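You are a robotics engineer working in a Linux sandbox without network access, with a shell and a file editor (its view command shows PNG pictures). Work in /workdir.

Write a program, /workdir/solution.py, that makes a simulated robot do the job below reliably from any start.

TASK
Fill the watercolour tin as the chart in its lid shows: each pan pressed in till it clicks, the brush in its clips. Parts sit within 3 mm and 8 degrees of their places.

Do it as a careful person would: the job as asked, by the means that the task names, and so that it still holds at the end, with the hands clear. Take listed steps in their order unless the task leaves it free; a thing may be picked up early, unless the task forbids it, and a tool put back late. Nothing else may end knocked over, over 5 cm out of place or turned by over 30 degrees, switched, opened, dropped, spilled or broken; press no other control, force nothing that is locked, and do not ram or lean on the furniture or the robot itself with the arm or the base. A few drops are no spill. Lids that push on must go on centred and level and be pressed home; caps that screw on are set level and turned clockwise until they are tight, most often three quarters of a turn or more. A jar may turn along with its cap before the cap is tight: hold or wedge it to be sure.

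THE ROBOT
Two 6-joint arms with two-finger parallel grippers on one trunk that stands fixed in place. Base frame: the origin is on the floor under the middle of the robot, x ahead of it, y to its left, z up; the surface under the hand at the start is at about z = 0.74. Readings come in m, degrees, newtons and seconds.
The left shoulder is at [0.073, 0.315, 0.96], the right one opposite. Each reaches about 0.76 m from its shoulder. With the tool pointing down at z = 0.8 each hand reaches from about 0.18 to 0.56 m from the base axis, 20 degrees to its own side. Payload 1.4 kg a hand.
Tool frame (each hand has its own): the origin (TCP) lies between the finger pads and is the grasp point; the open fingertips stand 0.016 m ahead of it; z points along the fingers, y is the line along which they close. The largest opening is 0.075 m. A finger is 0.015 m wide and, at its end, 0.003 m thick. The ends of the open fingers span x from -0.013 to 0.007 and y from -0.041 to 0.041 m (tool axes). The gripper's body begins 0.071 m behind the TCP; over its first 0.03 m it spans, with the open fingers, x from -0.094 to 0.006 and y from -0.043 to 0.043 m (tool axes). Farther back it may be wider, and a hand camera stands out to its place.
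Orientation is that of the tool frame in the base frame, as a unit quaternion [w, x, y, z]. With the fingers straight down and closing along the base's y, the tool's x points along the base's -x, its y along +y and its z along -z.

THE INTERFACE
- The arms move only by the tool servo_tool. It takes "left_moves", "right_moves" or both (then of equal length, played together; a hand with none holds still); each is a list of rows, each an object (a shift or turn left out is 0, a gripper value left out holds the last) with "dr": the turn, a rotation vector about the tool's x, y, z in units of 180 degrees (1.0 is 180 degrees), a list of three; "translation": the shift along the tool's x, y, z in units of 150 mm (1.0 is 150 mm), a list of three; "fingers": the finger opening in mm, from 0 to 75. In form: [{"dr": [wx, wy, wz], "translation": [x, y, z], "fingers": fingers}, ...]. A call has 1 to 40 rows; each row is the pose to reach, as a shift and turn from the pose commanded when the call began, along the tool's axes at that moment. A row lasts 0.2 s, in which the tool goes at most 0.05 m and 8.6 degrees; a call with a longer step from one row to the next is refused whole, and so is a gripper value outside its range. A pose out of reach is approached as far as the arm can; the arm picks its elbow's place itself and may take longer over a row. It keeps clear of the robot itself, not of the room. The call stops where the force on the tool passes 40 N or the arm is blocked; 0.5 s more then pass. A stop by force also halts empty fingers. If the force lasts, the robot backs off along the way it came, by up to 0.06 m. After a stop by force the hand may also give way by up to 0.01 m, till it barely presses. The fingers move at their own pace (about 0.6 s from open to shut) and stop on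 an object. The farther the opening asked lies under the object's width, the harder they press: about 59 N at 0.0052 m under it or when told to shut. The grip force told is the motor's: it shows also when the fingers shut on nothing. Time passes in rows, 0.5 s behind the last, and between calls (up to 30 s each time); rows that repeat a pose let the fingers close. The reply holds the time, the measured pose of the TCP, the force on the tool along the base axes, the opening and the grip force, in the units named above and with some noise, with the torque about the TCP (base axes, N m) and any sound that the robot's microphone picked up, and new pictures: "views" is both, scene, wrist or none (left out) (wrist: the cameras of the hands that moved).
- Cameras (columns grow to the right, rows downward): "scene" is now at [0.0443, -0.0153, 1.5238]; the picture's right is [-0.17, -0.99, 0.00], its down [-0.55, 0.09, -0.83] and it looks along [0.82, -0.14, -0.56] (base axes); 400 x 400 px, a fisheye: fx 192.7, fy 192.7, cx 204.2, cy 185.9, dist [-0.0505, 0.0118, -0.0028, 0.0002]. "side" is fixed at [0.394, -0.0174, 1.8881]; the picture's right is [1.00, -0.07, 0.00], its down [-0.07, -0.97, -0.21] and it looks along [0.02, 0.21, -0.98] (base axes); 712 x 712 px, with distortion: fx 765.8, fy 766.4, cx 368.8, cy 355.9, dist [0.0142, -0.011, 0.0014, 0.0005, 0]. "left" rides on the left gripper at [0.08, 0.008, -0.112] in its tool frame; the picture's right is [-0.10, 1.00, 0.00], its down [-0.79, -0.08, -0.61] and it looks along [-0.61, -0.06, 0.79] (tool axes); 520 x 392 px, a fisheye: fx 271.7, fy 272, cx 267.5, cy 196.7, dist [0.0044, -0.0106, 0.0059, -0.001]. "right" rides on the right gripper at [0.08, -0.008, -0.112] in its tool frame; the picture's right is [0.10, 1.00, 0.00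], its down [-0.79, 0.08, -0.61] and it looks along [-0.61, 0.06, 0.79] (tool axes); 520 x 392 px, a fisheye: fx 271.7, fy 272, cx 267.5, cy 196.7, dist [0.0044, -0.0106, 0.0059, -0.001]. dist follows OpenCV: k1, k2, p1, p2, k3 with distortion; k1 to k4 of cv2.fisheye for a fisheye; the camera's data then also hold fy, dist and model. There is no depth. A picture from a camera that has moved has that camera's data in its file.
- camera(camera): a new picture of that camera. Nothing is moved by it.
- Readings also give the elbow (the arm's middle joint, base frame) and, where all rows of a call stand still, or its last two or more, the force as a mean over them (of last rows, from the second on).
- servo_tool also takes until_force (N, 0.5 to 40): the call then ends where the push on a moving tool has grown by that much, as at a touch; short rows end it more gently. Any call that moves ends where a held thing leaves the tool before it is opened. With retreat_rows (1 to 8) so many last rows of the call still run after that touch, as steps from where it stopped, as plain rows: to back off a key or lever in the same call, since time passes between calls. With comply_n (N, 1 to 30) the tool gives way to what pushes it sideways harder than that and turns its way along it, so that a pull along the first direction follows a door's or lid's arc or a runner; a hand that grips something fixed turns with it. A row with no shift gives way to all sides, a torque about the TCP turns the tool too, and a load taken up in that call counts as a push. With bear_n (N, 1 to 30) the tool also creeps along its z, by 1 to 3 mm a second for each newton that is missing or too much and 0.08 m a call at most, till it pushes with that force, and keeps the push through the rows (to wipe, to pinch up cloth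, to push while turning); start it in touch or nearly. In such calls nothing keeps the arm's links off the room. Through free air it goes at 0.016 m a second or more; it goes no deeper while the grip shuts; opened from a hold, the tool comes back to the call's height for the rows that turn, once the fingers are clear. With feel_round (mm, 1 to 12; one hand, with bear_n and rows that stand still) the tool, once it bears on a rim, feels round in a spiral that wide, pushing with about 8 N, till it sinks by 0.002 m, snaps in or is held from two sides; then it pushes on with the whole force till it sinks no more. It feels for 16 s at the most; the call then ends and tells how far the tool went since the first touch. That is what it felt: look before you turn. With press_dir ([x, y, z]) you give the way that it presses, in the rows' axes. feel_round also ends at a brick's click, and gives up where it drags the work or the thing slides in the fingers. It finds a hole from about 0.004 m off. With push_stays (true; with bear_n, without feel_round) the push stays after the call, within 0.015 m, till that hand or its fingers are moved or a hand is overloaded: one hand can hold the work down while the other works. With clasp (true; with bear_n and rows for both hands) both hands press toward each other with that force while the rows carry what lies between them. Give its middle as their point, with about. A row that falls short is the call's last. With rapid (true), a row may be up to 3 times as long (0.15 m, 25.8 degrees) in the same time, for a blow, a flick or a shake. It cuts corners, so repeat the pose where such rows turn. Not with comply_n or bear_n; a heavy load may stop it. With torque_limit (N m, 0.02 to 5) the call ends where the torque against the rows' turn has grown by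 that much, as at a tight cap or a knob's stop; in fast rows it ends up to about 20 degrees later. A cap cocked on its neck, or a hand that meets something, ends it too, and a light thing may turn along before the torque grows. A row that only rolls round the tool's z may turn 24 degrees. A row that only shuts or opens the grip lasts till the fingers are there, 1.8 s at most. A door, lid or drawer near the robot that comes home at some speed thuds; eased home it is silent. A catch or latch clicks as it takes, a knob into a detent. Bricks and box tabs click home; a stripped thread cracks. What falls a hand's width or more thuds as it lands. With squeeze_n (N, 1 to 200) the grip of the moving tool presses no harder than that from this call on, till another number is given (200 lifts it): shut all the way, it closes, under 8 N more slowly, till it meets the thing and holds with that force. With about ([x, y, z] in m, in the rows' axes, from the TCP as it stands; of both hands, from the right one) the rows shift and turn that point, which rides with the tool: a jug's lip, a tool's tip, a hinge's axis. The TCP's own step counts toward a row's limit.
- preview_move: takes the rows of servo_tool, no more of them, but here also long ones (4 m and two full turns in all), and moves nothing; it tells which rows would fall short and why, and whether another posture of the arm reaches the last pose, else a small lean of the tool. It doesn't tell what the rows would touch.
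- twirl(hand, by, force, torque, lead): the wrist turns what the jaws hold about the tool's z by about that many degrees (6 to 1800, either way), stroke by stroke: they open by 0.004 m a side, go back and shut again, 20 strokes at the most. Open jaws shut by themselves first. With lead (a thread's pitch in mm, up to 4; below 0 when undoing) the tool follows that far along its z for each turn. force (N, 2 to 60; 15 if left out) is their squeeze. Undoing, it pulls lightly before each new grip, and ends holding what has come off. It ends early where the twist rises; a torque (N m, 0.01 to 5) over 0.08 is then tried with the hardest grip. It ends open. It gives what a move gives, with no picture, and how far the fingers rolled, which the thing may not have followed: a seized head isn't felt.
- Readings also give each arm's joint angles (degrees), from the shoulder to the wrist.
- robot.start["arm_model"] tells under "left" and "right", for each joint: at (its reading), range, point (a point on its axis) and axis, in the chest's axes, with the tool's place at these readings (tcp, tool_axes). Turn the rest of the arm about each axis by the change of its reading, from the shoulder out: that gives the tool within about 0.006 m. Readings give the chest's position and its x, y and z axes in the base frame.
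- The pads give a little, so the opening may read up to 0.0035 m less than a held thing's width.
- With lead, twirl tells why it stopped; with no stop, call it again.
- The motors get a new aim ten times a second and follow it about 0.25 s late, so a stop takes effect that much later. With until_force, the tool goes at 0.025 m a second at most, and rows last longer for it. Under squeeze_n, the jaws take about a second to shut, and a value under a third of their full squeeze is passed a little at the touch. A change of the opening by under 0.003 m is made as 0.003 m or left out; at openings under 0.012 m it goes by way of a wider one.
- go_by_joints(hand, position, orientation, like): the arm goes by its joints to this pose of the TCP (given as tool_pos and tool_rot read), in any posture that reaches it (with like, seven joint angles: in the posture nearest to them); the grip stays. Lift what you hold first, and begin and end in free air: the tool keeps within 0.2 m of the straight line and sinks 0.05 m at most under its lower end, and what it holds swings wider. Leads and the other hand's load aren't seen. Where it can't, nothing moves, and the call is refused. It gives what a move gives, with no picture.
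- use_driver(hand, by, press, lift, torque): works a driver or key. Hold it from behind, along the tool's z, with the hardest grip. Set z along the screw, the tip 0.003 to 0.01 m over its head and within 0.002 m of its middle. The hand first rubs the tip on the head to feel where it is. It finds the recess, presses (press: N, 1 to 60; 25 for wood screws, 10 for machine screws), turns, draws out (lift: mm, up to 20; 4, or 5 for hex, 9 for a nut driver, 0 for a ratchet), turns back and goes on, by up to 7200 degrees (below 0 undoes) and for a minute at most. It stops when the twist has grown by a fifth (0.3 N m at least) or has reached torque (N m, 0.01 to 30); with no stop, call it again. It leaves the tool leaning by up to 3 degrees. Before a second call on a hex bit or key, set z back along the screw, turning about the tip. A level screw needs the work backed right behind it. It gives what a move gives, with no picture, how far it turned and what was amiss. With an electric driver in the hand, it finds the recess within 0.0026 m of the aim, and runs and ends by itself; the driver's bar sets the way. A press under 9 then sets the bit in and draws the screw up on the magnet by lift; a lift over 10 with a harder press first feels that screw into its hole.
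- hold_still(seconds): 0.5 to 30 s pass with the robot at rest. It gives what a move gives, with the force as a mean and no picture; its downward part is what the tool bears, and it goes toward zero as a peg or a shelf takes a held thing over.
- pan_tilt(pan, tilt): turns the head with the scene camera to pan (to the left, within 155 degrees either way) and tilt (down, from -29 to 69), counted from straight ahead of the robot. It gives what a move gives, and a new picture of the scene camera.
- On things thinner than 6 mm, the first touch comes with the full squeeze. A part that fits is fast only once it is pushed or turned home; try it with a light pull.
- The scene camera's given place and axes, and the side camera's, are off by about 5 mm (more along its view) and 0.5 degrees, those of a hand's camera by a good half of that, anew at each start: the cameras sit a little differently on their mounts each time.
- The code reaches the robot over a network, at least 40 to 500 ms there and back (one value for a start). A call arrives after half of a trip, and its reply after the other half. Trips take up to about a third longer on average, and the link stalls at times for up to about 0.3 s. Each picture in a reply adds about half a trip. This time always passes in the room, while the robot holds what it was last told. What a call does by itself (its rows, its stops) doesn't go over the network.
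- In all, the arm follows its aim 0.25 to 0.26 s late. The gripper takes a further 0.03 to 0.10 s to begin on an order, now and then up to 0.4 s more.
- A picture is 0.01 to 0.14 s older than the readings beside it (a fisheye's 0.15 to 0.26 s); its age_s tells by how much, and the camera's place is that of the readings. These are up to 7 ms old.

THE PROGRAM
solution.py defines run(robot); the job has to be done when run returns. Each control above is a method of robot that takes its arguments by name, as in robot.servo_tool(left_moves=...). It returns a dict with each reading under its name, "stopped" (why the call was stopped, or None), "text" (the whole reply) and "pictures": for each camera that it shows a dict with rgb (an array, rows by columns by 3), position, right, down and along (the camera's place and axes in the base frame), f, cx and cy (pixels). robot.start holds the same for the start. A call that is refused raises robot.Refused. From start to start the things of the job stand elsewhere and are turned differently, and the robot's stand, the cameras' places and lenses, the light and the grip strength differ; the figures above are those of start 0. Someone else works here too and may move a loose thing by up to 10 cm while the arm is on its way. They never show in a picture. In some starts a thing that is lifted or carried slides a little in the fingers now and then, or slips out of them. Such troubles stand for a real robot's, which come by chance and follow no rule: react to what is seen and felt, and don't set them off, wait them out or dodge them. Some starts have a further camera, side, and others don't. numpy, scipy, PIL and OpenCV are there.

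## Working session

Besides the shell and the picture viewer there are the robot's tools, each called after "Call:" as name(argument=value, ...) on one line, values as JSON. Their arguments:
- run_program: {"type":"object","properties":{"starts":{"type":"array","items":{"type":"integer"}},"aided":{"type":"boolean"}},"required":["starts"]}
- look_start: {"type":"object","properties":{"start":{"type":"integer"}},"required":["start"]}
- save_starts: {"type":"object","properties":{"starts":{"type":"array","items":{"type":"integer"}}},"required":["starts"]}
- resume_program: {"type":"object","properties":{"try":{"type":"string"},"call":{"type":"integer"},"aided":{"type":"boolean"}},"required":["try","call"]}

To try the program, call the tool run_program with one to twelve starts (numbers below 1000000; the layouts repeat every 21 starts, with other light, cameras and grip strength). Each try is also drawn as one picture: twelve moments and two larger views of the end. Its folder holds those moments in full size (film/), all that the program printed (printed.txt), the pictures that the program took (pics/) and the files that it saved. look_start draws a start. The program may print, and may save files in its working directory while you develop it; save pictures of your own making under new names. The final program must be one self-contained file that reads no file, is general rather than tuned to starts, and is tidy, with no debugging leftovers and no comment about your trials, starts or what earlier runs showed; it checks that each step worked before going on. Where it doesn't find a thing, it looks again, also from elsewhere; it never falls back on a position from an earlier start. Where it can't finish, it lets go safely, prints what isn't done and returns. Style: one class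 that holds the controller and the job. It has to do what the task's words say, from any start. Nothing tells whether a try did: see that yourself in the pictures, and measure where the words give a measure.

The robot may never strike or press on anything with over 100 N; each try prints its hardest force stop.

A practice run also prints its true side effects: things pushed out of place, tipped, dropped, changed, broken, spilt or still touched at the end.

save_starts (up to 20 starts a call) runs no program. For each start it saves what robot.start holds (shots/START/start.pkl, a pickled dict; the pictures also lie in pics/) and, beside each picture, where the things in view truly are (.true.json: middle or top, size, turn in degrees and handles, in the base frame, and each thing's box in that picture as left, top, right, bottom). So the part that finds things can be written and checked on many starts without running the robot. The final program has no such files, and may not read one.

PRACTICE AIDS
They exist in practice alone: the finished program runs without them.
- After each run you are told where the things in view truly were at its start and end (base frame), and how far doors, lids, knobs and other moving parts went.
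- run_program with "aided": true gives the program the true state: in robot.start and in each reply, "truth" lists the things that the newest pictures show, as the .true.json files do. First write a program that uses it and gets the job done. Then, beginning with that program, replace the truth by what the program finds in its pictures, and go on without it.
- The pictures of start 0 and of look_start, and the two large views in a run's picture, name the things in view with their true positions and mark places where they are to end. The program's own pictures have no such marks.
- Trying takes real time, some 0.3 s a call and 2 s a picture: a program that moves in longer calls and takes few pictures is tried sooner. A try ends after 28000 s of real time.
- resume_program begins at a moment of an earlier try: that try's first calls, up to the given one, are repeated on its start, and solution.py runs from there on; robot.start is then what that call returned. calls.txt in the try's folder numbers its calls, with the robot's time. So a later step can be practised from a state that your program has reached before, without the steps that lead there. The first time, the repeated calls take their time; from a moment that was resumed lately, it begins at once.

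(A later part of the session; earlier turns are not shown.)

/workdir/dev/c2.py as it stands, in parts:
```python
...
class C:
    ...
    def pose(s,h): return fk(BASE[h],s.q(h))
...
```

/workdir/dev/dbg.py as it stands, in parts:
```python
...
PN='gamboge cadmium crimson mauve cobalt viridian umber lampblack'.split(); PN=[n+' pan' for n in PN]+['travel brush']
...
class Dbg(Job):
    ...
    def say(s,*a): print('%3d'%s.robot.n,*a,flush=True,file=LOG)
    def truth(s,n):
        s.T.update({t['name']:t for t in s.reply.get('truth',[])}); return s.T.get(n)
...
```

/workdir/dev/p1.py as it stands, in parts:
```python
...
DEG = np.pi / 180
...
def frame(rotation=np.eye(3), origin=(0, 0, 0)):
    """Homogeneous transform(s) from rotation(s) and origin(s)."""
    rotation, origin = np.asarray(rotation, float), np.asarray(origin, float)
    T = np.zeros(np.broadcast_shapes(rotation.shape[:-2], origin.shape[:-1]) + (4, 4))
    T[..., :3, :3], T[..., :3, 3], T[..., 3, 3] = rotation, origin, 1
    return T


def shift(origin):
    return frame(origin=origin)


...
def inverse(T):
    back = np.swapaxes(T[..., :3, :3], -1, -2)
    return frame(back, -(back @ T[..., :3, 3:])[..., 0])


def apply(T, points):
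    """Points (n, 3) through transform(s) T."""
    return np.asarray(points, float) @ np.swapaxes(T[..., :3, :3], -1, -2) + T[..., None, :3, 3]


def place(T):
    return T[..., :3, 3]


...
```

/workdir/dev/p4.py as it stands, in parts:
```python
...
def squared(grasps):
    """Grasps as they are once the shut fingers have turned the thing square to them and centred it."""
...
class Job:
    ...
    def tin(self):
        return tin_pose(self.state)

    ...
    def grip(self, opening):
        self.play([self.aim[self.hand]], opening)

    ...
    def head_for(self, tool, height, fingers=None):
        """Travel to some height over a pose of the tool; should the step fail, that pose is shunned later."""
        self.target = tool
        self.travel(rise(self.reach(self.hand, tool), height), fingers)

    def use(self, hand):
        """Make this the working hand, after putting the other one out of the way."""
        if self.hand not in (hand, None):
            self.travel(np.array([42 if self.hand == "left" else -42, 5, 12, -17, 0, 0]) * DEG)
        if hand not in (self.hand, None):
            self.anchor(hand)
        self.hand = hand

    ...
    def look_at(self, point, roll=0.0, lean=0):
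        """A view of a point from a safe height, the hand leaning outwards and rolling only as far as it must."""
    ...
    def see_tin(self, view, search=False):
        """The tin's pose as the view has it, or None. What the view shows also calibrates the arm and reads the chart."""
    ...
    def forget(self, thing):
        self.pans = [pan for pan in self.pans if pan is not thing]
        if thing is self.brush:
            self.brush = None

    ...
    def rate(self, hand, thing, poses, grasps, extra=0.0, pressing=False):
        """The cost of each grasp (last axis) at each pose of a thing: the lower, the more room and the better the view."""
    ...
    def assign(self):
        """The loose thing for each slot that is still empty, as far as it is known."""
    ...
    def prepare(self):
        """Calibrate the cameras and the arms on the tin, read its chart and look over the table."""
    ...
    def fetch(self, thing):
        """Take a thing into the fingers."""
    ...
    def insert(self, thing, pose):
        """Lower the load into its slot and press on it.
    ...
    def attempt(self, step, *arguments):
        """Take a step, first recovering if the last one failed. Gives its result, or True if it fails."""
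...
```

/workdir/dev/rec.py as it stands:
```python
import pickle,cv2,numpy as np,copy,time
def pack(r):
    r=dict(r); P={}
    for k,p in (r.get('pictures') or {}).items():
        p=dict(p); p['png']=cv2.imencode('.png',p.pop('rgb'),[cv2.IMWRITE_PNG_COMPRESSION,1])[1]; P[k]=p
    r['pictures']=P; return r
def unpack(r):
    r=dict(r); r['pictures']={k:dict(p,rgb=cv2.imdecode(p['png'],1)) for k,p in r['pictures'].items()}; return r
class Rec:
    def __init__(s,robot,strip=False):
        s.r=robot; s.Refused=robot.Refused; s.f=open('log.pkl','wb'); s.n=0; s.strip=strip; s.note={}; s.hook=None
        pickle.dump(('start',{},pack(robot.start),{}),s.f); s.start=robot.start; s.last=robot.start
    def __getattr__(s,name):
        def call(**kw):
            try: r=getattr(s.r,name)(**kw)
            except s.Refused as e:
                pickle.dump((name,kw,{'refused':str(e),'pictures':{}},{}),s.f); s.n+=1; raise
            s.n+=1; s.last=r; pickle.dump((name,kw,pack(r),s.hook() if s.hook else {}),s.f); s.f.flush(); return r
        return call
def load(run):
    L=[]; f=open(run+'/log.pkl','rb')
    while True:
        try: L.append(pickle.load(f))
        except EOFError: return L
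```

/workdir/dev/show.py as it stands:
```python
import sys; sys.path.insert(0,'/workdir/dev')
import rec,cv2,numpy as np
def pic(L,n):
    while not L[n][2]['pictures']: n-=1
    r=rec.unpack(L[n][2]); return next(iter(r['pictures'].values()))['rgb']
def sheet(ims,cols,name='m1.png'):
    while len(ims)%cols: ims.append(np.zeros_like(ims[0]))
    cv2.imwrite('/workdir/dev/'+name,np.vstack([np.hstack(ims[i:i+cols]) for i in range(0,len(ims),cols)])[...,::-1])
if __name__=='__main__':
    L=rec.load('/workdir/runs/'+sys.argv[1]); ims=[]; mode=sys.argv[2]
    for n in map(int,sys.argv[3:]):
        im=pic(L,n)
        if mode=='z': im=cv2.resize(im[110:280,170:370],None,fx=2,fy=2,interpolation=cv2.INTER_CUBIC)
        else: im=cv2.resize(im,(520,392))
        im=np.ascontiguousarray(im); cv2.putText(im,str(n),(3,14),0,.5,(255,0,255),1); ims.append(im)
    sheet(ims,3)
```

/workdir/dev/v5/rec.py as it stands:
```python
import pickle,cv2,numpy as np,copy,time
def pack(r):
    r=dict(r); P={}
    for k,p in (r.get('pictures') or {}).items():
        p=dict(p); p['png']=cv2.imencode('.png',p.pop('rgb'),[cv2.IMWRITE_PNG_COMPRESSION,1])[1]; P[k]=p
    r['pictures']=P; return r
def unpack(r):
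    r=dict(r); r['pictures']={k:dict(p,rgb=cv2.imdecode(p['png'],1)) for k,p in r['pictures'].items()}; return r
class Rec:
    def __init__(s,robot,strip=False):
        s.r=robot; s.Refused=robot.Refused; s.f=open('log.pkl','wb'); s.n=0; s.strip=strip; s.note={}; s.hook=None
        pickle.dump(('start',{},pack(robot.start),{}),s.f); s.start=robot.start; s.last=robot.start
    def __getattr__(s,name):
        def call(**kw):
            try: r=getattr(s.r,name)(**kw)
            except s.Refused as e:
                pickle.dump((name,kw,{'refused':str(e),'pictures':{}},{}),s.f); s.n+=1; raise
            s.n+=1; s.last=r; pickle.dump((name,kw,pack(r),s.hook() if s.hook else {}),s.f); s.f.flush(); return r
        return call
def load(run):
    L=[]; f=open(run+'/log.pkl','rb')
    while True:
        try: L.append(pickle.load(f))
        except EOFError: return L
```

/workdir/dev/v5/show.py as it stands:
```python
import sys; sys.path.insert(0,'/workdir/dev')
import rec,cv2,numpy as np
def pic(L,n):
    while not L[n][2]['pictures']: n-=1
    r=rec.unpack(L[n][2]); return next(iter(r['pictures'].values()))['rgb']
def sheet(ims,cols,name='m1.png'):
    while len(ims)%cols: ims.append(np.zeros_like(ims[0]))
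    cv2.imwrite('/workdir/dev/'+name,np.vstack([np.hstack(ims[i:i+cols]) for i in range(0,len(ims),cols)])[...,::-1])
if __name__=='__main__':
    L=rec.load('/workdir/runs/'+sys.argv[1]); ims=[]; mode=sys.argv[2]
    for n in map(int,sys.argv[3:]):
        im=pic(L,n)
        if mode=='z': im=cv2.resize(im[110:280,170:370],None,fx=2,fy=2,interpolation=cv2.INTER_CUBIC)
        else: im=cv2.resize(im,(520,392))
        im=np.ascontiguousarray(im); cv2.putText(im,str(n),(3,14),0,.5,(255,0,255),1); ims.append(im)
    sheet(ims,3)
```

```bash
cd /workdir/dev; sed -n 1,135p p2.py
```

```text
from p1 import *


# ---------------------------------------------------------------- pictures

LINEAR = ((np.arange(256) / 255) ** 2.2).astype(np.float32)
CAMERA_MOUNT = {"left": twist((-0.4966, -0.5474, 1.6017, 0.0801, 0.0078, -0.1108)),
                "right": twist((-0.5338, -0.4838, 1.4155, 0.08, -0.0079, -0.1115))}


def make_view(picture, pose):
    """A fisheye picture with its lens, its pose and the mask of pixels that show the room."""
    rgb = np.asarray(picture["rgb"], np.uint8)
    view = SimpleNamespace(rgb=rgb, pose=pose, focal=np.array([picture["f"], picture["fy"]]),
                           centre=np.array([picture["cx"], picture["cy"]]), dist=picture["dist"],
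                           free=np.zeros(rgb.shape[:2], np.uint8))
    view.free[2:-2, 2:-2] = 1
    rows, columns = np.indices(rgb.shape[:2])
    view.free[np.hypot(columns - view.centre[0], rows - view.centre[1]) > 1.02 * view.focal[0]] = 0
    return view


def lens(view, angle):
    square = angle ** 2
    return 1 + square * np.polyval(view.dist[3::-1], square)


def pixels(view, points):
    """Where points given in the camera's frame show."""
    radius = np.hypot(points[..., 0], points[..., 1]) + 1e-12
    angle = np.minimum(np.arctan2(radius, points[..., 2]), 1.5)
    return points[..., :2] * (angle * lens(view, angle) / radius)[..., None] * view.focal + view.centre


def rays(view, uv):
    """The directions of pixels in the camera's frame."""
    m = (uv - view.centre) / view.focal
    radius = angle = norm(m) + 1e-12
    for _ in range(5):
        angle = radius / lens(view, angle)
    return np.concatenate([m * (np.sin(angle) / radius)[..., None], np.cos(angle)[..., None]], -1)


def project(view, points):
    """Where points given in the base frame show."""
    return pixels(view, (points - place(view.pose)) @ view.pose[:3, :3])


def sample(image, uv, method=cv2.INTER_LINEAR):
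    """The image at pixels uv (any shape); zero outside it."""
    flat = uv.reshape(-1, 2).astype(np.float32)
    padded = np.resize(flat, (len(flat) // 512 + 1, 512, 2))
    values = cv2.remap(image, padded, None, method).reshape((-1,) + image.shape[2:])
    return values[:len(flat)].reshape(uv.shape[:-1] + image.shape[2:])


def in_sight(view, uv):
    return sample(view.free, uv, cv2.INTER_NEAREST) > 0


def cover(view, points, grow=0):
    """Take the outline of points (camera frame) out of the view's free pixels."""
    hull = cv2.convexHull(np.round(pixels(view, points)).astype(np.int32))
    cv2.fillConvexPoly(view.free, hull, 0)
    cv2.polylines(view.free, [hull], True, 0, 1 + 2 * grow)


def cover_boxes(view, boxes):
    """Mask boxes (pose in the base frame, half size)."""
    for pose, half in boxes:
        cover(view, apply(inverse(view.pose) @ pose, grid(*[np.linspace(-h, h, 2 + int(h / 0.02)) for h in half])), 1)


def cover_hand(view, mount, gap):
    """Mask the fingers and the gripper's body."""
    for side in (-1, 1):
        outline = [(x, side * (gap / 2 + y), z) for z, thick in ((0.016, 0.0025), (-0.01, 0.0075), (-0.058, 0.028))
                   for x in (z - 0.02, 0.0065) for y in (0, thick)]
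        cover(view, apply(inverse(mount), outline[:8]), 2)
        cover(view, apply(inverse(mount), outline[4:]), 2)
    cover(view, apply(inverse(mount), grid((-0.094, 0.008), (-0.06, 0, 0.06), (-0.066, -0.1))), 4)


def hidden(eye, points, boxes):
    """Which points lie behind one of the boxes as seen from the eye."""
    behind = np.zeros(len(points), bool)
    for pose, half in boxes:
        start, ends = apply(inverse(pose), [eye])[0], apply(inverse(pose), points)
        times = (np.array([-half, half])[:, None] - start) / (ends - start + 1e-12)
        enter, leave = times.min(0).max(-1), times.max(0).min(-1)
        behind |= (enter < leave) & (enter < 0.995) & (leave > 0)
    return behind


def find_edges(image, uv, normals, reach):
    """The offset along each normal to the steepest rise of the image, and the rise's contrast."""
    steps = np.arange(-reach - 1.5, reach + 1.6, 0.5)
    along = normals[:, ::-1] * (-1, 1)
    lines = uv[:, None, None] + normals[:, None, None] * steps[:, None, None] + along[:, None, None] * [[-1], [0], [1]]
    profile = sample(image, lines, cv2.INTER_CUBIC).mean(2)
    rise, steps = profile[:, 2:] - profile[:, :-2], steps[1:-1]
    row = np.arange(len(uv))
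    k = (rise * np.exp(-0.5 * (steps / reach) ** 2))[:, 2:-2].argmax(1) + 2
    before, peak, after = rise[row, k - 1], rise[row, k], rise[row, k + 1]
    offset = np.clip(0.5 * (before - after) / np.minimum(before - 2 * peak + after, -1e-9), -1, 1)
    return steps[k] + 0.5 * offset, peak / (profile[row, k + 1] + 0.01)


def edge_normals(view, pose, edges):
    """Pixels of edge points (point, tangent, bright side), and normals towards the bright side."""
    uv, ahead, bright = pixels(view, apply(pose, edges[0] + 1e-4 * np.array([0 * edges[1], edges[1], edges[2]])))
    normals = unit((ahead - uv)[:, ::-1] * (-1, 1))
    return uv, normals * np.sign(((bright - uv) * normals).sum(-1))[:, None]


def edge_points(segments):
    """Points, tangents and bright sides along segments (start, end, bright side, count)."""
    rows = [(np.add(a, np.subtract(b, a) * (i + 0.5) / n), unit(np.subtract(b, a)), side)
            for a, b, side, n in segments for i in range(n)]
    return np.array(rows, float).transpose(1, 0, 2)


def least_squares(residuals, steps, spread, offset=0.0, scale=1.0, rounds=3):
    """Robust Gauss-Newton about zero, with a prior of the given spread about -offset."""
    x = np.zeros(len(steps))
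    for _ in range(rounds):
        r = residuals(x + np.vstack([np.zeros(len(x)), np.diag(steps)]))
        slopes = (r[1:] - r[0]) / np.reshape(steps, (-1, 1))
        weighted = slopes / (scale ** 2 + r[0] ** 2)
        stiffness = weighted @ slopes.T + np.diag(1 / np.square(spread))
        tries = x - np.outer([0.5, 1, 2, 4], np.linalg.solve(stiffness, weighted @ r[0] + (x + offset) / np.square(spread)))
        costs = np.log1p((residuals(tries) / scale) ** 2).sum(1) + norm((tries + offset) / spread) ** 2
        x = tries[costs.argmin()]
    return x, stiffness
```

```bash
cd /workdir/dev; grep -n "" ../runs/047_start324/dbg.txt | sed -n 1,70p | cut -c1-200; python show.py 047_start324 f 26 28 30 71 73 75
```

```text
1: 16   tin moved [-3.9 -2.2  0. ]
2: 48 edge 0.645 tin [430.6 -69.   96.5] chart [0 1 2 3 4 5 6 7] 9.360225116180047 cpu 22
3: 48 left [ 0.1  0.6  0.   0.7 -0.5  0.6  0.1 -0.8  0.   1.5  1.2  0. ]
4: 48 right [-0.7  0.6 -0.1  0.   3.  -1.5 -0.3 -0.6 -0.  -0.2 -4.3  1.7]
5: 48 pur4:32(552,-330) blu6:14(420,72) pin4:28(519,-248) tur4:29(520,87) ora3:17(463,-253) bro3:15(492,-309) yel2:16(572,148) red4:32(526,223) gre3:24(537,186) bla4:26(469,159) gre1:8(536,187) brush 
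6: 48 HANDLE gamboge pan t=136 err [ 3.8 -5.2 -7.6] tilt 0/0
7: 50   stock [452.2 206.2 984.4] ['tur(519,88)']
8: 50   plan left final 8.6 pitch 30 w 30 up 1.00 [-48.  67. -40. -53. -17. -32.]
9: 52   meas True err [ 0.2 -0.1 -0.1] tilt 0/0 misfit 0.090
10: 53     settle [ 0.    2.79  0.   -2.94 -0.72 -1.63] [-0.06 -0.13  0.07  0.31  0.17  0.21]
11: 53   line 8 n1 [-1.5  0.2] z 8.6 [-0.2  0.1  0.2]
12: 54   meas True err [ 0.3 -0.3 -0.1] tilt 0/0 misfit 0.120
13: 55     settle [ 0.    0.6   0.   -1.01  1.    3.93] [ 0.02 -0.04  0.04 -0.11  0.09  0.06]
14: 55   line 4 n1 [0.4 0.4] z 4.7 [0.8 0.3 0.1]
15: 57   sink n2 [1.1 0.8 1.3] 
16: 58   held [ 7.   0.  18.4] gap 0.0286 True
17: 58   plan left final 5.7 pitch 30 w 30 up 1.00 [-48.  67. -40. -53. -17. -32.]
18: 62   load [ 6.6  0.  18.1] turn [-0.  0.  0.] true [ 5.8  0.3 17.9] tilt 17/21
19: 62   plan left final 5.8 pitch 30 w 30 up 1.00 [-48.  67. -40. -53. -17. -32.]
20: 63 A step failed: stopped in row 13 (left hand): the held thing left the tool; the commanded pose is now the measured one
21: 63 RECOVER
22: 65 A step failed: the fingers do not hold the thing
23: 65 RECOVER
24: 71   stock [ 349.9 -160.8  998.5] []
25: 73   stock [ 443.4 -195.  1000.8] []
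26: 75   stock [361.1 -67.5 998.1] []
27: 75 HANDLE cadmium pan t=215 err [-1.3  1.4 -0.1] tilt 0/0
28: 77   plan right final 1.5 pitch 5 w 30 up 1.00 [ 30.  44.   2. -48.   2.  68.]
29: 79   meas True err [ 0.1  0.5 -0.2] tilt 0/0 misfit 0.024
30: 80     settle [ 0.    3.67  0.   -4.7  -0.21 -0.89] [-0.15  0.07 -0.04 -0.04  0.05 -0.21]
31: 80   line 10 n1 [ 0.3 -0.8] z 10.6 [ 1.4  0.5 -0.3]
32: 81   meas True err [ 0.5 -0.2 -0.2] tilt 0/0 misfit 0.030
33: 82     settle [ 0.    0.9   0.   -0.65  0.12  0.69] [ 0.02 -0.02 -0.03 -0.07 -0.11  0.14]
34: 82   line 4 n1 [ 0.6 -0.1] z 4.8 [1.4 0.4 0.2]
35: 84   sink n2 [1.6 0.6 1.2] 
36: 85   held [ 1.5  0.  18.6] gap 0.0286 True
37: 85   plan right final 1.3 pitch 5 w 30 up 1.00 [ 30.  44.   2. -48.   3.  68.]
38: 89   load [ 1.8 -0.  18.4] turn [-0.  -0.1  0. ] true [ 1.6 -0.9 19.7] tilt 5/6
39: 89   plan right final 1.3 pitch 5 w 30 up 1.00 [ 30.  44.   2. -48.   2.  68.]
40: 91   load [ 1.9 -0.  18.2] turn [-0.  -0.2  0. ] true [ 2.1 -1.1 19.5] tilt 0/1
41: 92     settle [ 0.    2.39  0.   -3.51 -0.34 -0.12] [-0.09 -0.18  0.05  0.22 -0.45  0.15]
42: 93     settle [ 0.    0.14  0.   -0.26  0.66 -0.06] [-0.03 -0.15  0.07  0.76 -0.57  0.07]
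43: 94     settle [ 0.    0.11  0.   -0.83  0.63 -0.04] [-0.09 -0.08 -0.07  0.74 -0.51  0.04]
44: 95     settle [ 0.    0.1   0.   -0.65  0.73  0.05] [ 0.13 -0.07 -0.03  0.71 -0.63 -0.04]
45: 96     settle [ 0.    0.11  0.   -0.69  0.34 -0.08] [-0.09 -0.13  0.02  0.82 -0.46  0.08]
46: 97     settle [ 0.    0.1   0.   -0.83  0.66  0.  ] [ 0.06 -0.11 -0.01  0.43 -0.65 -0.01]
47: 98     settle [ 0.    0.13  0.   -0.43  0.5  -0.05] [-0.14 -0.12 -0.01  0.72 -0.6   0.05]
48: 99     settle [ 0.    0.1   0.   -0.69  0.9   0.07] [-0.   -0.13  0.01  0.62 -0.61 -0.07]
49: 99   line 16 n8 [-1.7 -3.2] z 17.7 [ 0.6 -0.  -0.1]
50:100   load [ 1.8 -0.  18.3] turn [-0.  -0.2  0. ] true [ 2.  -0.7 19.4] tilt 1/1
51:101     settle [ 0.    1.2   0.   -1.51  0.45  0.  ] [-0.23 -0.41 -0.01  1.3  -1.77 -0.  ]
52:102     settle [ 0.    0.39  0.   -1.24  2.28  0.21] [-0.09 -0.38  0.02  1.16 -2.17 -0.21]
53:103     settle [ 0.    0.36  0.   -1.16  2.37  0.3 ] [ 0.06 -0.32 -0.01  1.14 -2.25 -0.29]
54:104     settle [ 0.    0.34  0.   -1.14  2.12  0.24] [-0.05 -0.27 -0.03  1.13 -2.14 -0.24]
55:105     settle [ 0.    0.28  0.   -1.1   2.24  0.28] [-0.12 -0.27  0.    1.09 -2.13 -0.17]
56:106     settle [ 0.48  0.32  0.   -1.16  1.31 -0.16] [-0.49 -0.31  0.    1.16 -1.32  0.16]
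57:107     settle [ 0.49  0.31  0.   -1.16  1.32 -0.16] [-0.52 -0.32 -0.01  1.15 -1.34  0.05]
58:108     settle [ 0.52  0.32  0.   -1.14  1.34 -0.05] [-0.52 -0.28  0.01  1.07 -1.34  0.16]
59:108   line 8 n8 [-0.9 -9.8] z 11.7 [ 0.5 -1.2 -0.4]
60:109   load [ 2.  -0.  18.1] turn [-0.  -0.3  0. ] true [ 2.4 -0.7 19.6] tilt 1/2
61:110     settle [ 0.7   0.31  0.   -1.23  1.22 -0.24] [-0.7  -0.27 -0.06  1.25 -1.21  0.24]
62:111     settle [ 0.7   0.31  0.   -1.18  1.21 -0.24] [-0.68 -0.29 -0.    1.17 -1.3   0.24]
63:112     settle [ 0.68  0.3   0.   -1.17  1.3  -0.24] [-0.68 -0.32  0.05  1.14 -1.3   0.25]
64:113     settle [ 0.68  0.29  0.   -1.2   1.3  -0.25] [-0.69 -0.24 -0.06  1.21 -1.3   0.24]
65:114     settle [ 0.69  0.28  0.   -1.15  1.3  -0.24] [-0.66 -0.22 -0.01  1.07 -1.3   0.24]
66:115     settle [ 0.66  0.22  0.   -1.06  1.3  -0.24] [-0.65 -0.23  0.06  1.03 -1.39  0.25]
67:116     settle [ 0.65  0.19  0.   -1.1   1.39 -0.25] [-0.64 -0.18 -0.    1.09 -1.39  0.25]
68:117     settle [ 0.64  0.19  0.   -1.09  1.39 -0.25] [-0.65 -0.16 -0.07  1.11 -1.39  0.24]
69:117   line 8 n8 [ -0.1 -10.7] z 11.2 [ 0.6 -1.3 -0.5]
70:122   sink n5 [  0.7 -11.7   5.2] true [-11.5  -0.5   4. ] yaw 0 tilt 3
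```

View /workdir/dev/m1.png

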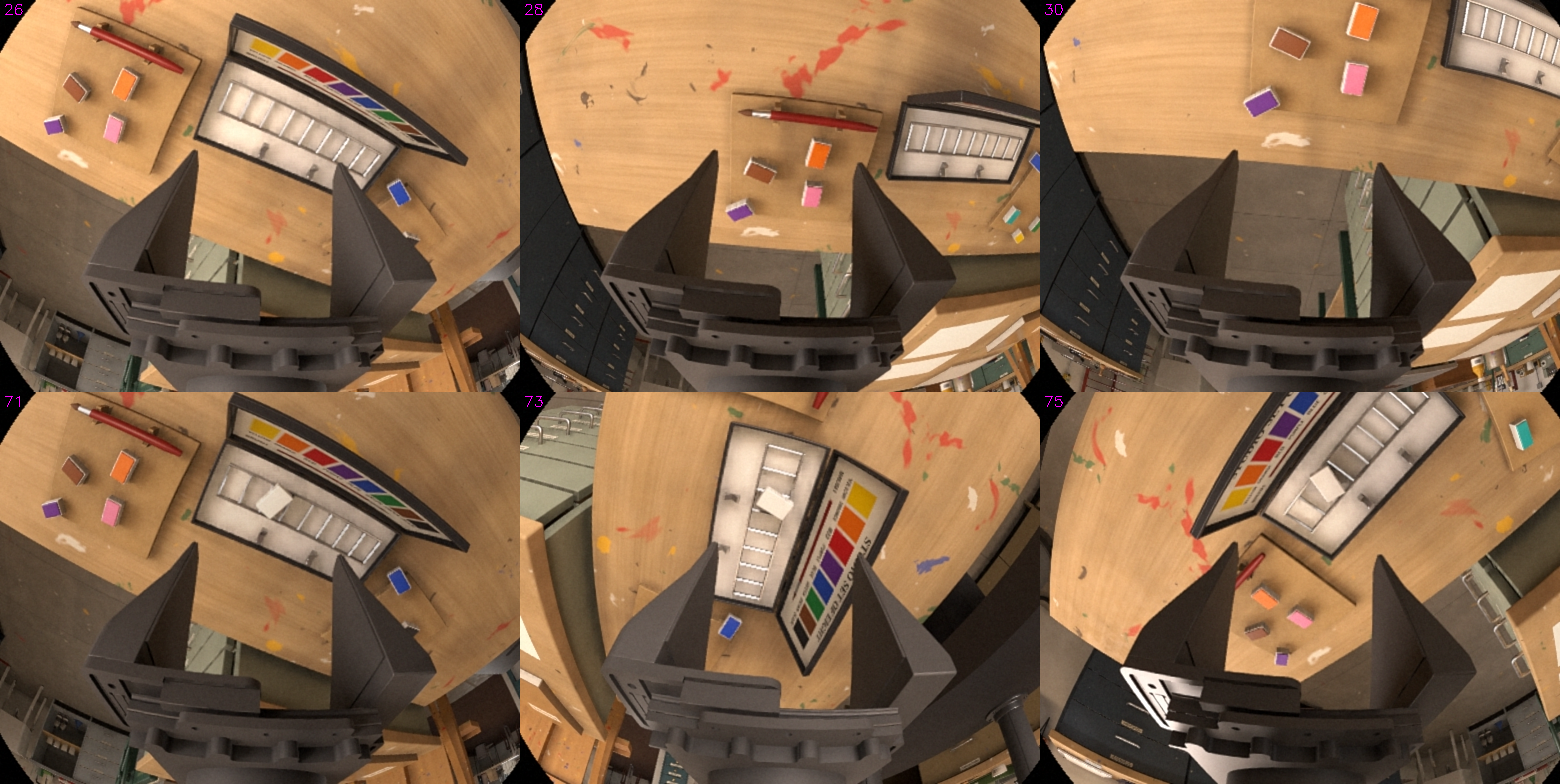

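```bash
cd /workdir/dev; sed -n 400,404p p3.py; sed -n 135,175p p2.py; python - <<'E'
import rec
L=rec.load('/workdir/runs/047_start324')
for n in range(0,50):
    if L[n][2]['pictures']: print(n,L[n][3].get('hand'),list(L[n][2]['pictures']),end='; ')
E
ls ../runs | tail -40 | tr '\n' ' '; cat x4.py; cat wrapper.py
```

```text
        if is_pan(pan) and all(norm(place(pan.pose) - place(other.pose)) > 0.012 for other in found):
            found.append(pan)
    return found




# ---------------------------------------------------------------- the tin

FLOOR, WELL_Y, WELL_PITCH, CLIP_Y = 0.0054, 0.0085, 0.022, -0.03
WELL_X = (np.arange(8) - 3.5) * WELL_PITCH
CARD = LID @ shift((0, 0, -0.0059))
SQUARES = CARD @ shift(grid(WELL_X, [0.056], [0]))
WELLS = shift(grid(WELL_X, [WELL_Y], [0.011]))
CLIPS = shift((0, CLIP_Y, 0.012))
PAN_ROW = (shift((0, WELL_Y, 0.011)), np.array([0.088, 0.016, 0.007]))


def tin_edges(eye, lid):
    """The tin's borders between black and white that show from the eye (tin frame)."""
    tray, card, hinge = [], [], LID @ spin(0, lid)
    for s in (-1, 1):
        z = FLOOR if s * eye[0] < 0.1 else 0.013
        tray.append(((s * 0.1001, -0.037, z), (s * 0.1001, 0.037, z), (-s, 0, 0), 18))
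        z = FLOOR if s * eye[1] < 0.043 else 0.013
        tray.append(((-0.094, s * 0.043, z), (0.094, s * 0.043, z), (0, -s, 0), 32))
        if s * eye[0] < 0.1:
            tray.append(((s * 0.103, -0.037, 0.013), (s * 0.103, 0.037, 0.013), (s, 0, 0), 8))
        if s * eye[0] < 0.09:
            card.append(((s * 0.0979, 0.012, 0), (s * 0.0979, 0.08, 0), (-s, 0, 0), 10))
        for x in WELL_X:
            u = 0.056 + s * 0.0159
            card.append(((x + s * 0.0097, 0.043, 0), (x + s * 0.0097, 0.069, 0), (s, 0, 0), 4))
            card.append(((x - 0.007, u, 0), (x + 0.007, u, 0), (0, s, 0), 3))
    if eye[1] < 0.043:
        tray.append(((-0.094, -0.0463, 0.013), (0.094, -0.0463, 0.013), (0, -1, 0), 16))
    card.append(((-0.09, 0.0077, 0), (0.09, 0.0077, 0), (0, 1, 0), 16))
    edges = edge_points(tray)
    edges = edges[:, ~hidden(eye, edges[0], [PAN_ROW, (hinge @ shift((0, 0.052, -0.004)), np.array([0.106, 0.046, 0.008]))])]
    if unit(eye - place(SQUARES[3])) @ hinge[:3, 2] > 0.2:
        chart = edge_points(card) @ hinge[:3, :3].T
        chart[0] += place(hinge @ inverse(LID) @ CARD)
        edges = np.concatenate([edges, chart[:, ~hidden(eye, chart[0], [PAN_ROW])]], 1)
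    return edges


0 None ['scene', 'right', 'left', 'side']; 3 left ['left']; 5 left ['left']; 9 right ['right']; 11 right ['right']; 13 None ['scene']; 16 right ['right']; 18 right ['right']; 20 right ['right']; 22 right ['right']; 24 right ['right']; 26 right ['right']; 28 right ['right']; 30 right ['right']; 34 left ['left']; 36 left ['left']; 38 left ['left']; 40 left ['left']; 42 left ['left']; 44 left ['left']; 46 left ['left']; 48 left ['left']; 043_start245 043_start258 044_start15 044_start245 044_start300 044_start301 044_start302 044_start303 044_start304 044_start305 044_start306 044_start307 044_start308 044_start310 045_start306 045_start310 046_start301 046_start305 046_start306 046_start310 046_start311 046_start312 046_start313 046_start314 046_start315 046_start316 046_start317 046_start318 047_start318 047_start319 047_start320 047_start321 047_start322 047_start323 047_start324 047_start325 047_start326 047_start327 047_start328 047_start329 from dbg import *
import dbg
class Res(Dbg):
    tests=[3,7,0]
    def prepare(s):
        super().prepare(); w=s.truth('watercolour tin')
        for slot in range(9):
            t=s.truth(PN[slot]); T=shift([*w['centre'][:2],TABLE])@spin(2,w['yaw']*DEG)@GOALS[slot]
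            if t and norm(place(T)-t['centre'])<.0025: s.seated.add(slot); s.clicked.add(slot)
        s.tries[list(s.seated)]=1; s.pans=[p for p in s.pans if not s.in_tin(place(p.pose)[None])[0]]
        if 8 in s.seated: s.brush=None
        s.say('seated',s.seated)
    def lifts_tin(s):
        import p4; tt=p4.track_tin; a=s.truth('watercolour tin')
        def spy(v,g,l):
            f=tt(v,g,l); s.say('   pull',f.good,f.count,f.shown,'%.0f'%f.score,untwist(inverse(s.tin)@f.pose)*(57,57,57,1e3,1e3,1e3),'guess',untwist(inverse(s.tin)@g)*(57,57,57,1e3,1e3,1e3)); return f
        p4.track_tin=spy
        try: r=super().lifts_tin()
        finally: p4.track_tin=tt
        s.say('  LIFTS',r,s.rel(),a,s.truth('watercolour tin')); return r
    def advance(s):
        if not s.load and len(s.seated-{8})==8 and s.tests:
            k=s.tests.pop(0); s.unseat(k); s.clicked.discard(k); s.pokes[k]=5
        return super().advance()
import sys,os; sys.path.insert(0,'/workdir/dev'); os.environ['OPENBLAS_NUM_THREADS']='1'
import dbg
def run(robot): dbg.run(robot)
```

```bash
cd /workdir/dev; cat > x5.py <<'E'
from dbg import *
import dbg,p4
class Drop(Dbg):
    """drops pans into the tin, turned over"""
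    def dropplan(s,thing):
        rng=s.rng; n=600
        R=Rotation.random(n*4,random_state=rng).as_matrix(); R=R[R[:,2,2]<0.1][:n]
        if not s.load: s.spot=np.array([rng.uniform(-.07,.07),rng.uniform(-.02,.015),0.032])
        poses=frame(R,np.tile(apply(s.tin,[s.spot])[0],(len(R),1)))
        offers=[(s.hand,inverse(thing.held)[None],np.zeros(1),True)] if s.load else s.offers(thing); plans=[]
        for hand,grasps,take,precise in offers:
            best=np.argsort(take)[:40]
            cost=s.rate(hand,thing,poses,squared(grasps[best]),take[best]+30*(poses[:,2,2,None]+1))
            i,k=np.unravel_index(cost.argmin(),cost.shape)
            plans.append(SimpleNamespace(cost=cost.min(),hand=hand,grasp=grasps[best][k],pose=poses[i],final=False,precise=False))
        p=min(plans,key=lambda p:p.cost); s.say('  dropplan',p.hand,p.cost,p.pose[2,2])
        if not np.isfinite(p.cost): raise RuntimeError('no drop')
        return p
    def drop(s,slot):
        s.slot=slot; thing=s.assign()[slot]; s.plan=s.dropplan
        try:
            s.fetch(thing); p=s.dropplan(thing); s.head_for(p.pose@p.grasp,0.0); s.grip(0.06); s.load=None; s.forget(thing)
        finally: del s.plan
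    def looks(s):
        for hand in (s.hand,[h for h in s.base if h!=s.hand][0]):
            s.use(hand)
            for roll,lean,along in ((75,0,0.04),(0,28,0),(-75,0,-0.04)):
                s.see_tin(s.look_at(place(s.tin@shift((along,0,0))),roll*DEG,lean)); s.say('LOOK',hand,roll)
        t=s.truth(PN[s.slot]); s.say('DROPPED',PN[s.slot],t and (apply(inverse(s.tin),[t['centre']])[0]*1e3,t['tilt']))
    def run(s):
        s.rng=np.random.default_rng(int(s.reply['left_tool_pos'][0]*1e5)); s.prepare()
        for slot in s.rng.permutation(8)[:5]:
            if slot in s.assign():
                if s.attempt(s.drop,slot) is None: s.attempt(s.looks)
                elif s.load: break
E
cat > /workdir/solution.py <<'E'
import sys,os; sys.path.insert(0,'/workdir/dev'); os.environ['OPENBLAS_NUM_THREADS']='1'
import dbg,x5
def run(robot): dbg.run(robot,x5.Drop)
E
mkdir -p v9; cp p1.py p2.py p3.py p4.py dbg.py v9/; ./build.sh /workdir/dev/v9/solution_047.py
```

```text
(no output)
```

Call:
run_program(starts=[300,301,302,303,304,305], aided=true)

```text
start 300: the program ran to its end; ended at 349 s after 117 calls; force stops 0; side effects: wc pan yellow is still touched; picture: runs/048_start300/film.png
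truly, at the start (base frame, m): watercolour tin middle [0.426, 0.117, 0.746], turned -12.0 degrees; travel brush middle [0.426, -0.12, 0.762], turned -90.0 degrees; gamboge pan middle [0.406, 0.371, 0.746], turned -64.0 degrees; cadmium pan middle [0.533, -0.205, 0.751], turned 40.0 degrees; crimson pan middle [0.566, 0.298, 0.75], turned -165.0 degrees; mauve pan middle [0.475, -0.161, 0.754], turned 6.0 degrees; cobalt pan middle [0.441, 0.263, 0.754], turned -107.0 degrees; viridian pan middle [0.467, 0.22, 0.754], turned 78.0 degrees; umber pan middle [0.466, -0.063, 0.754], turned 73.0 degrees; lampblack pan middle [0.431, 0.334, 0.754], turned -75.0 degrees; watercolour tin lid middle [0.441, 0.186, 0.795], turned to 112.0 degrees (shut 0.0, open 112.0); pan board middle [0.48, 0.296, 0.744], turned -75.0 degrees; turquoise pan middle [0.529, 0.257, 0.754], turned -75.0 degrees; brush board middle [0.488, -0.12, 0.751], turned -90.0 degrees; rose pan middle [0.518, -0.101, 0.754], turned -90.0 degrees
truly, at the end (base frame, m): watercolour tin middle [0.426, 0.117, 0.746], turned -12.0 degrees; travel brush middle [0.426, -0.12, 0.762], turned -90.0 degrees; gamboge pan middle [0.407, 0.371, 0.746], turned -64.0 degrees; cadmium pan middle [0.533, -0.205, 0.751], turned 40.0 degrees; crimson pan middle [0.37, 0.099, 0.751], turned -113.0 degrees; mauve pan middle [0.475, -0.161, 0.754], turned 6.0 degrees; cobalt pan middle [0.441, 0.263, 0.754], turned -107.0 degrees; viridian pan middle [0.462, 0.101, 0.755], turned 13.0 degrees; umber pan middle [0.466, -0.063, 0.754], turned 73.0 degrees; lampblack pan middle [0.431, 0.334, 0.754], turned -75.0 degrees; pan board middle [0.48, 0.296, 0.744], turned -75.0 degrees; turquoise pan middle [0.529, 0.257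, 0.754], turned -75.0 degrees; watercolour tin lid middle [0.441, 0.186, 0.795], turned to 112.0 degrees (shut 0.0, open 112.0); etching paper middle [0.77, 0.24, 0.85], its own corners [[0.695, 0.145, 0.85], [0.845, 0.145, 0.85], [0.845, 0.335, 0.85], [0.695, 0.335, 0.85]], 100% lying open; proof book middle [0.79, 0.54, 0.86], turned 8.0 degrees
truly, parts that move: watercolour tin lid turns from 0 (shut) to 112 (open) degrees: 112 at the start, 112 to 112 on the way, 112 at the end
seated [] tries [0 0 0 0 0 0 0 0 0]

start 301: the program ran to its end; ended at 172 s after 57 calls; force stops 0; side effects: wc pan purple is still touched; picture: runs/048_start301/film.png
truly, at the start (base frame, m): watercolour tin middle [0.52, 0.076, 0.746], turned 11.0 degrees; travel brush middle [0.476, -0.17, 0.762], turned -90.0 degrees; gamboge pan middle [0.448, 0.31, 0.746], turned -173.0 degrees; cadmium pan middle [0.522, -0.23, 0.754], turned 43.0 degrees; crimson pan middle [0.52, 0.335, 0.746], turned 89.0 degrees; mauve pan middle [0.622, -0.222, 0.751], turned -122.0 degrees; cobalt pan middle [0.558, 0.256, 0.754], turned -159.0 degrees; viridian pan middle [0.611, 0.255, 0.754], turned 132.0 degrees; umber pan middle [0.544, -0.096, 0.754], turned 47.0 degrees; lampblack pan middle [0.522, 0.202, 0.754], turned -108.0 degrees; watercolour tin lid middle [0.507, 0.146, 0.795], turned to 112.0 degrees (shut 0.0, open 112.0); pan board middle [0.538, 0.25, 0.744], turned -90.0 degrees; turquoise pan middle [0.575, 0.2, 0.754], turned -90.0 degrees; brush board middle [0.538, -0.17, 0.751], turned -90.0 degrees; rose pan middle [0.568, -0.151, 0.754], turned -90.0 degrees
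truly, at the end (base frame, m): watercolour tin middle [0.52, 0.076, 0.746], turned 11.0 degrees; travel brush middle [0.474, -0.169, 0.761], turned -91.0 degrees; gamboge pan middle [0.448, 0.31, 0.746], turned -173.0 degrees; cadmium pan middle [0.52, -0.23, 0.754], turned 43.0 degrees; crimson pan middle [0.52, 0.335, 0.746], turned 89.0 degrees; mauve pan middle [0.623, -0.222, 0.752], turned -120.0 degrees; cobalt pan middle [0.558, 0.256, 0.754], turned -159.0 degrees; viridian pan middle [0.611, 0.255, 0.754], turned 132.0 degrees; umber pan middle [0.544, -0.096, 0.754], turned 47.0 degrees; lampblack pan middle [0.522, 0.202, 0.754], turned -108.0 degrees; rose pan middle [0.567, -0.151, 0.754], turned -91.0 degrees; brush board middle [0.537, -0.17, 0.751], turned -91.0 degrees; watercolour tin lid middle [0.507, 0.146, 0.795], turned to 112.0 degrees (shut 0.0, open 112.0); turquoise pan middle [0.575, 0.2, 0.754], turned -90.0 degrees; pan board middle [0.538, 0.25, 0.744], turned -90.0 degrees
truly, parts that move: watercolour tin lid turns from 0 (shut) to 112 (open) degrees: 112 at the start, 112 to 112 on the way, 112 at the end
seated [] tries [0 0 0 0 0 0 0 0 0]

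start 302: the program ran to its end; ended at 372 s after 130 calls; force stops 0; side effects: wc pan yellow is still touched; picture: runs/048_start302/film.png
truly, at the start (base frame, m): watercolour tin middle [0.425, -0.067, 0.746], turned 71.0 degrees; travel brush middle [0.426, -0.28, 0.762], turned -86.0 degrees; gamboge pan middle [0.47, 0.143, 0.754], turned 5.0 degrees; cadmium pan middle [0.473, -0.277, 0.754], turned -92.0 degrees; crimson pan middle [0.545, 0.145, 0.754], turned -154.0 degrees; mauve pan middle [0.569, -0.221, 0.746], turned -176.0 degrees; cobalt pan middle [0.42, 0.081, 0.754], turned 37.0 degrees; viridian pan middle [0.543, 0.202, 0.754], turned -136.0 degrees; umber pan middle [0.518, -0.326, 0.754], turned 4.0 degrees; lampblack pan middle [0.451, 0.2, 0.754], turned -90.0 degrees; watercolour tin lid middle [0.358, -0.044, 0.795], turned to 112.0 degrees (shut 0.0, open 112.0); brush board middle [0.488, -0.276, 0.751], turned -86.0 degrees; rose pan middle [0.516, -0.254, 0.754], turned -86.0 degrees; turquoise pan middle [0.525, 0.1, 0.754], turned -90.0 degrees; pan board middle [0.488, 0.15, 0.744], turned -90.0 degrees
truly, at the end (base frame, m): watercolour tin middle [0.425, -0.067, 0.746], turned 71.0 degrees; travel brush middle [0.426, -0.28, 0.762], turned -86.0 degrees; gamboge pan middle [0.47, 0.144, 0.754], turned 6.0 degrees; cadmium pan middle [0.437, -0.088, 0.757], turned -19.0 degrees; crimson pan middle [0.515, 0.139, 0.754], turned -172.0 degrees; mauve pan middle [0.569, -0.221, 0.746], turned -176.0 degrees; cobalt pan middle [0.42, 0.081, 0.754], turned 37.0 degrees; viridian pan middle [0.543, 0.202, 0.754], turned -136.0 degrees; umber pan middle [0.443, -0.062, 0.754], turned -71.0 degrees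; lampblack pan middle [0.451, 0.2, 0.754], turned -90.0 degrees; pan board middle [0.488, 0.15, 0.744], turned -90.0 degrees; turquoise pan middle [0.525, 0.1, 0.754], turned -90.0 degrees; watercolour tin lid middle [0.358, -0.044, 0.795], turned to 112.0 degrees (shut 0.0, open 112.0); etching paper middle [0.77, 0.09, 0.85], its own corners [[0.695, -0.005, 0.85], [0.845, -0.005, 0.85], [0.845, 0.185, 0.85], [0.695, 0.185, 0.85]], 100% lying open; rose pan middle [0.516, -0.254, 0.754], turned -86.0 degrees; proof book middle [0.79, 0.39, 0.86], turned 8.0 degrees
truly, parts that move: watercolour tin lid turns from 0 (shut) to 112 (open) degrees: 112 at the start, 112 to 112 on the way, 112 at the end
seated [] tries [0 0 0 0 0 0 0 0 0]

start 303: the program ran to its end; ended at 169 s after 59 calls; force stops 0; side effects: wc pan purple is still touched; picture: runs/048_start303/film.png
truly, at the start (base frame, m): watercolour tin middle [0.432, -0.07, 0.746], turned 96.0 degrees; travel brush middle [0.426, -0.27, 0.762], turned -90.0 degrees; gamboge pan middle [0.568, 0.153, 0.754], turned 151.0 degrees; cadmium pan middle [0.465, -0.254, 0.754], turned 84.0 degrees; crimson pan middle [0.527, 0.223, 0.746], turned -100.0 degrees; mauve pan middle [0.552, -0.332, 0.754], turned 33.0 degrees; cobalt pan middle [0.42, 0.073, 0.752], turned -15.0 degrees; viridian pan middle [0.536, 0.186, 0.754], turned -99.0 degrees; umber pan middle [0.493, -0.311, 0.754], turned -21.0 degrees; lampblack pan middle [0.469, 0.16, 0.754], turned -170.0 degrees; pan board middle [0.492, 0.143, 0.744], turned -99.0 degrees; turquoise pan middle [0.52, 0.087, 0.754], turned -99.0 degrees; watercolour tin lid middle [0.362, -0.078, 0.795], turned to 112.0 degrees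 (shut 0.0, open 112.0); brush board middle [0.488, -0.27, 0.751], turned -90.0 degrees; rose pan middle [0.518, -0.251, 0.754], turned -90.0 degrees; etching paper middle [0.77, 0.09, 0.85], its own corners [[0.695, -0.005, 0.85], [0.845, -0.005, 0.85], [0.845, 0.185, 0.85], [0.695, 0.185, 0.85]], 100% lying open
truly, at the end (base frame, m): watercolour tin middle [0.432, -0.07, 0.746], turned 96.0 degrees; travel brush middle [0.426, -0.27, 0.762], turned -90.0 degrees; gamboge pan middle [0.568, 0.153, 0.754], turned 151.0 degrees; cadmium pan middle [0.465, -0.254, 0.754], turned 84.0 degrees; crimson pan middle [0.527, 0.223, 0.746], turned -100.0 degrees; mauve pan middle [0.551, -0.331, 0.754], turned 34.0 degrees; cobalt pan middle [0.42, 0.073, 0.752], turned -15.0 degrees; viridian pan middle [0.536, 0.186, 0.754], turned -99.0 degrees; umber pan middle [0.493, -0.311, 0.754], turned -21.0 degrees; lampblack pan middle [0.469, 0.16, 0.754], turned -170.0 degrees; rose pan middle [0.518, -0.251, 0.754], turned -90.0 degrees; brush board middle [0.488, -0.27, 0.751], turned -90.0 degrees; watercolour tin lid middle [0.362, -0.078, 0.795], turned to 112.0 degrees (shut 0.0, open 112.0); turquoise pan middle [0.52, 0.087, 0.754], turned -99.0 degrees
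truly, parts that move: watercolour tin lid turns from 0 (shut) to 112 (open) degrees: 112 at the start, 112 to 112 on the way, 112 at the end
seated [] tries [0 0 0 0 0 0 0 0 0]

start 304: the program ran to its end; ended at 548 s after 186 calls; force stops 0; side effects: none; picture: runs/048_start304/film.png
truly, at the start (base frame, m): watercolour tin middle [0.383, -0.083, 0.746], turned 22.0 degrees; travel brush middle [0.376, -0.32, 0.762], turned -90.0 degrees; gamboge pan middle [0.383, 0.096, 0.754], turned 73.0 degrees; cadmium pan middle [0.419, -0.249, 0.754], turned -87.0 degrees; crimson pan middle [0.504, 0.102, 0.754], turned -45.0 degrees; mauve pan middle [0.505, -0.376, 0.754], turned 97.0 degrees; cobalt pan middle [0.401, 0.05, 0.754], turned -90.0 degrees; viridian pan middle [0.448, 0.185, 0.75], turned 110.0 degrees; umber pan middle [0.5, -0.248, 0.754], turned 53.0 degrees; lampblack pan middle [0.436, 0.13, 0.754], turned 8.0 degrees; watercolour tin lid middle [0.356, -0.018, 0.795], turned to 112.0 degrees (shut 0.0, open 112.0); pan board middle [0.438, 0.1, 0.744], turned -90.0 degrees; rose pan middle [0.468, -0.301, 0.754], turned -90.0 degrees; brush board middle [0.438, -0.32, 0.751], turned -90.0 degrees; turquoise pan middle [0.475, 0.05, 0.754], turned -90.0 degrees; etching paper middle [0.72, 0.04, 0.85], its own corners [[0.645, -0.055, 0.85], [0.795, -0.055, 0.85], [0.795, 0.135, 0.85], [0.645, 0.135, 0.85]], 100% lying open
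truly, at the end (base frame, m): watercolour tin middle [0.383, -0.083, 0.746], turned 22.0 degrees; travel brush middle [0.376, -0.32, 0.762], turned -90.0 degrees; gamboge pan middle [0.304, -0.091, 0.755], turned 61.0 degrees; cadmium pan middle [0.444, -0.025, 0.754], turned 122.0 degrees; crimson pan middle [0.504, 0.102, 0.754], turned -45.0 degrees; mauve pan middle [0.349, -0.097, 0.758], turned 49.0 degrees; cobalt pan middle [0.401, 0.05, 0.754], turned -90.0 degrees; viridian pan middle [0.448, 0.185, 0.75], turned 110.0 degrees; umber pan middle [0.447, -0.083, 0.751], turned 113.0 degrees; lampblack pan middle [0.436, 0.13, 0.754], turned 8.0 degrees; watercolour tin lid middle [0.356, -0.018, 0.795], turned to 112.0 degrees (shut 0.0, open 112.0); turquoise pan middle [0.475, 0.05, 0.754], turned -90.0 degrees; pan board middle [0.438, 0.1, 0.744], turned -90.0 degrees; rose pan middle [0.468, -0.301, 0.754], turned -90.0 degrees; brush board middle [0.438, -0.32, 0.751], turned -90.0 degrees; etching paper middle [0.72, 0.04, 0.85], its own corners [[0.645, -0.055, 0.85], [0.795, -0.055, 0.85], [0.795, 0.135, 0.85], [0.645, 0.135, 0.85]], 100% lying open
truly, parts that move: watercolour tin lid turns from 0 (shut) to 112 (open) degrees: 112 at the start, 112 to 112 on the way, 112 at the end
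seated [] tries [0 0 0 0 0 0 0 0 0]

start 305: the program ran to its end; ended at 379 s after 130 calls; force stops 0; side effects: wc pan blue is still touched; picture: runs/048_start305/film.png
truly, at the start (base frame, m): watercolour tin middle [0.477, 0.053, 0.746], turned -13.0 degrees; travel brush middle [0.426, -0.17, 0.762], turned -90.0 degrees; gamboge pan middle [0.553, 0.334, 0.751], turned 8.0 degrees; cadmium pan middle [0.474, -0.253, 0.751], turned -55.0 degrees; crimson pan middle [0.549, 0.263, 0.754], turned -81.0 degrees; mauve pan middle [0.508, -0.106, 0.754], turned -104.0 degrees; cobalt pan middle [0.475, 0.218, 0.754], turned 69.0 degrees; viridian pan middle [0.509, 0.334, 0.751], turned -66.0 degrees; umber pan middle [0.566, -0.231, 0.753], turned -70.0 degrees; lampblack pan middle [0.462, 0.313, 0.754], turned -70.0 degrees; brush board middle [0.488, -0.17, 0.751], turned -90.0 degrees; rose pan middle [0.518, -0.151, 0.754], turned -90.0 degrees; pan board middle [0.488, 0.25, 0.744], turned -90.0 degrees
truly, at the end (base frame, m): watercolour tin middle [0.477, 0.052, 0.746], turned -12.0 degrees; travel brush middle [0.426, -0.17, 0.762], turned -90.0 degrees; gamboge pan middle [0.478, 0.043, 0.755], turned 91.0 degrees; cadmium pan middle [0.474, -0.253, 0.751], turned -55.0 degrees; crimson pan middle [0.549, 0.263, 0.754], turned -82.0 degrees; mauve pan middle [0.508, -0.106, 0.754], turned -104.0 degrees; cobalt pan middle [0.475, 0.217, 0.754], turned 69.0 degrees; viridian pan middle [0.461, 0.027, 0.754], turned 125.0 degrees; umber pan middle [0.566, -0.231, 0.753], turned -70.0 degrees; lampblack pan middle [0.462, 0.313, 0.754], turned -70.0 degrees; pan board middle [0.488, 0.25, 0.744], turned -90.0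 degrees; turquoise pan middle [0.525, 0.2, 0.754], turned -90.0 degrees; watercolour tin lid middle [0.492, 0.12, 0.795], turned to 112.0 degrees (shut 0.0, open 112.0); etching paper middle [0.77, 0.19, 0.85], its own corners [[0.695, 0.095, 0.85], [0.845, 0.095, 0.85], [0.845, 0.285, 0.85], [0.695, 0.285, 0.85]], 100% lying open; rose pan middle [0.518, -0.151, 0.754], turned -90.0 degrees; brush board middle [0.488, -0.17, 0.751], turned -90.0 degrees
truly, parts that move: watercolour tin lid turns from 0 (shut) to 112 (open) degrees: 112 at the start, 112 to 112 on the way, 112 at the end; paper table etching paper drawer slides from 0 (shut) to 381 (open) mm: 0 at the start, 0 to 0 on the way, 0 at the end
seated [] tries [0 0 0 0 0 0 0 0 0]
```

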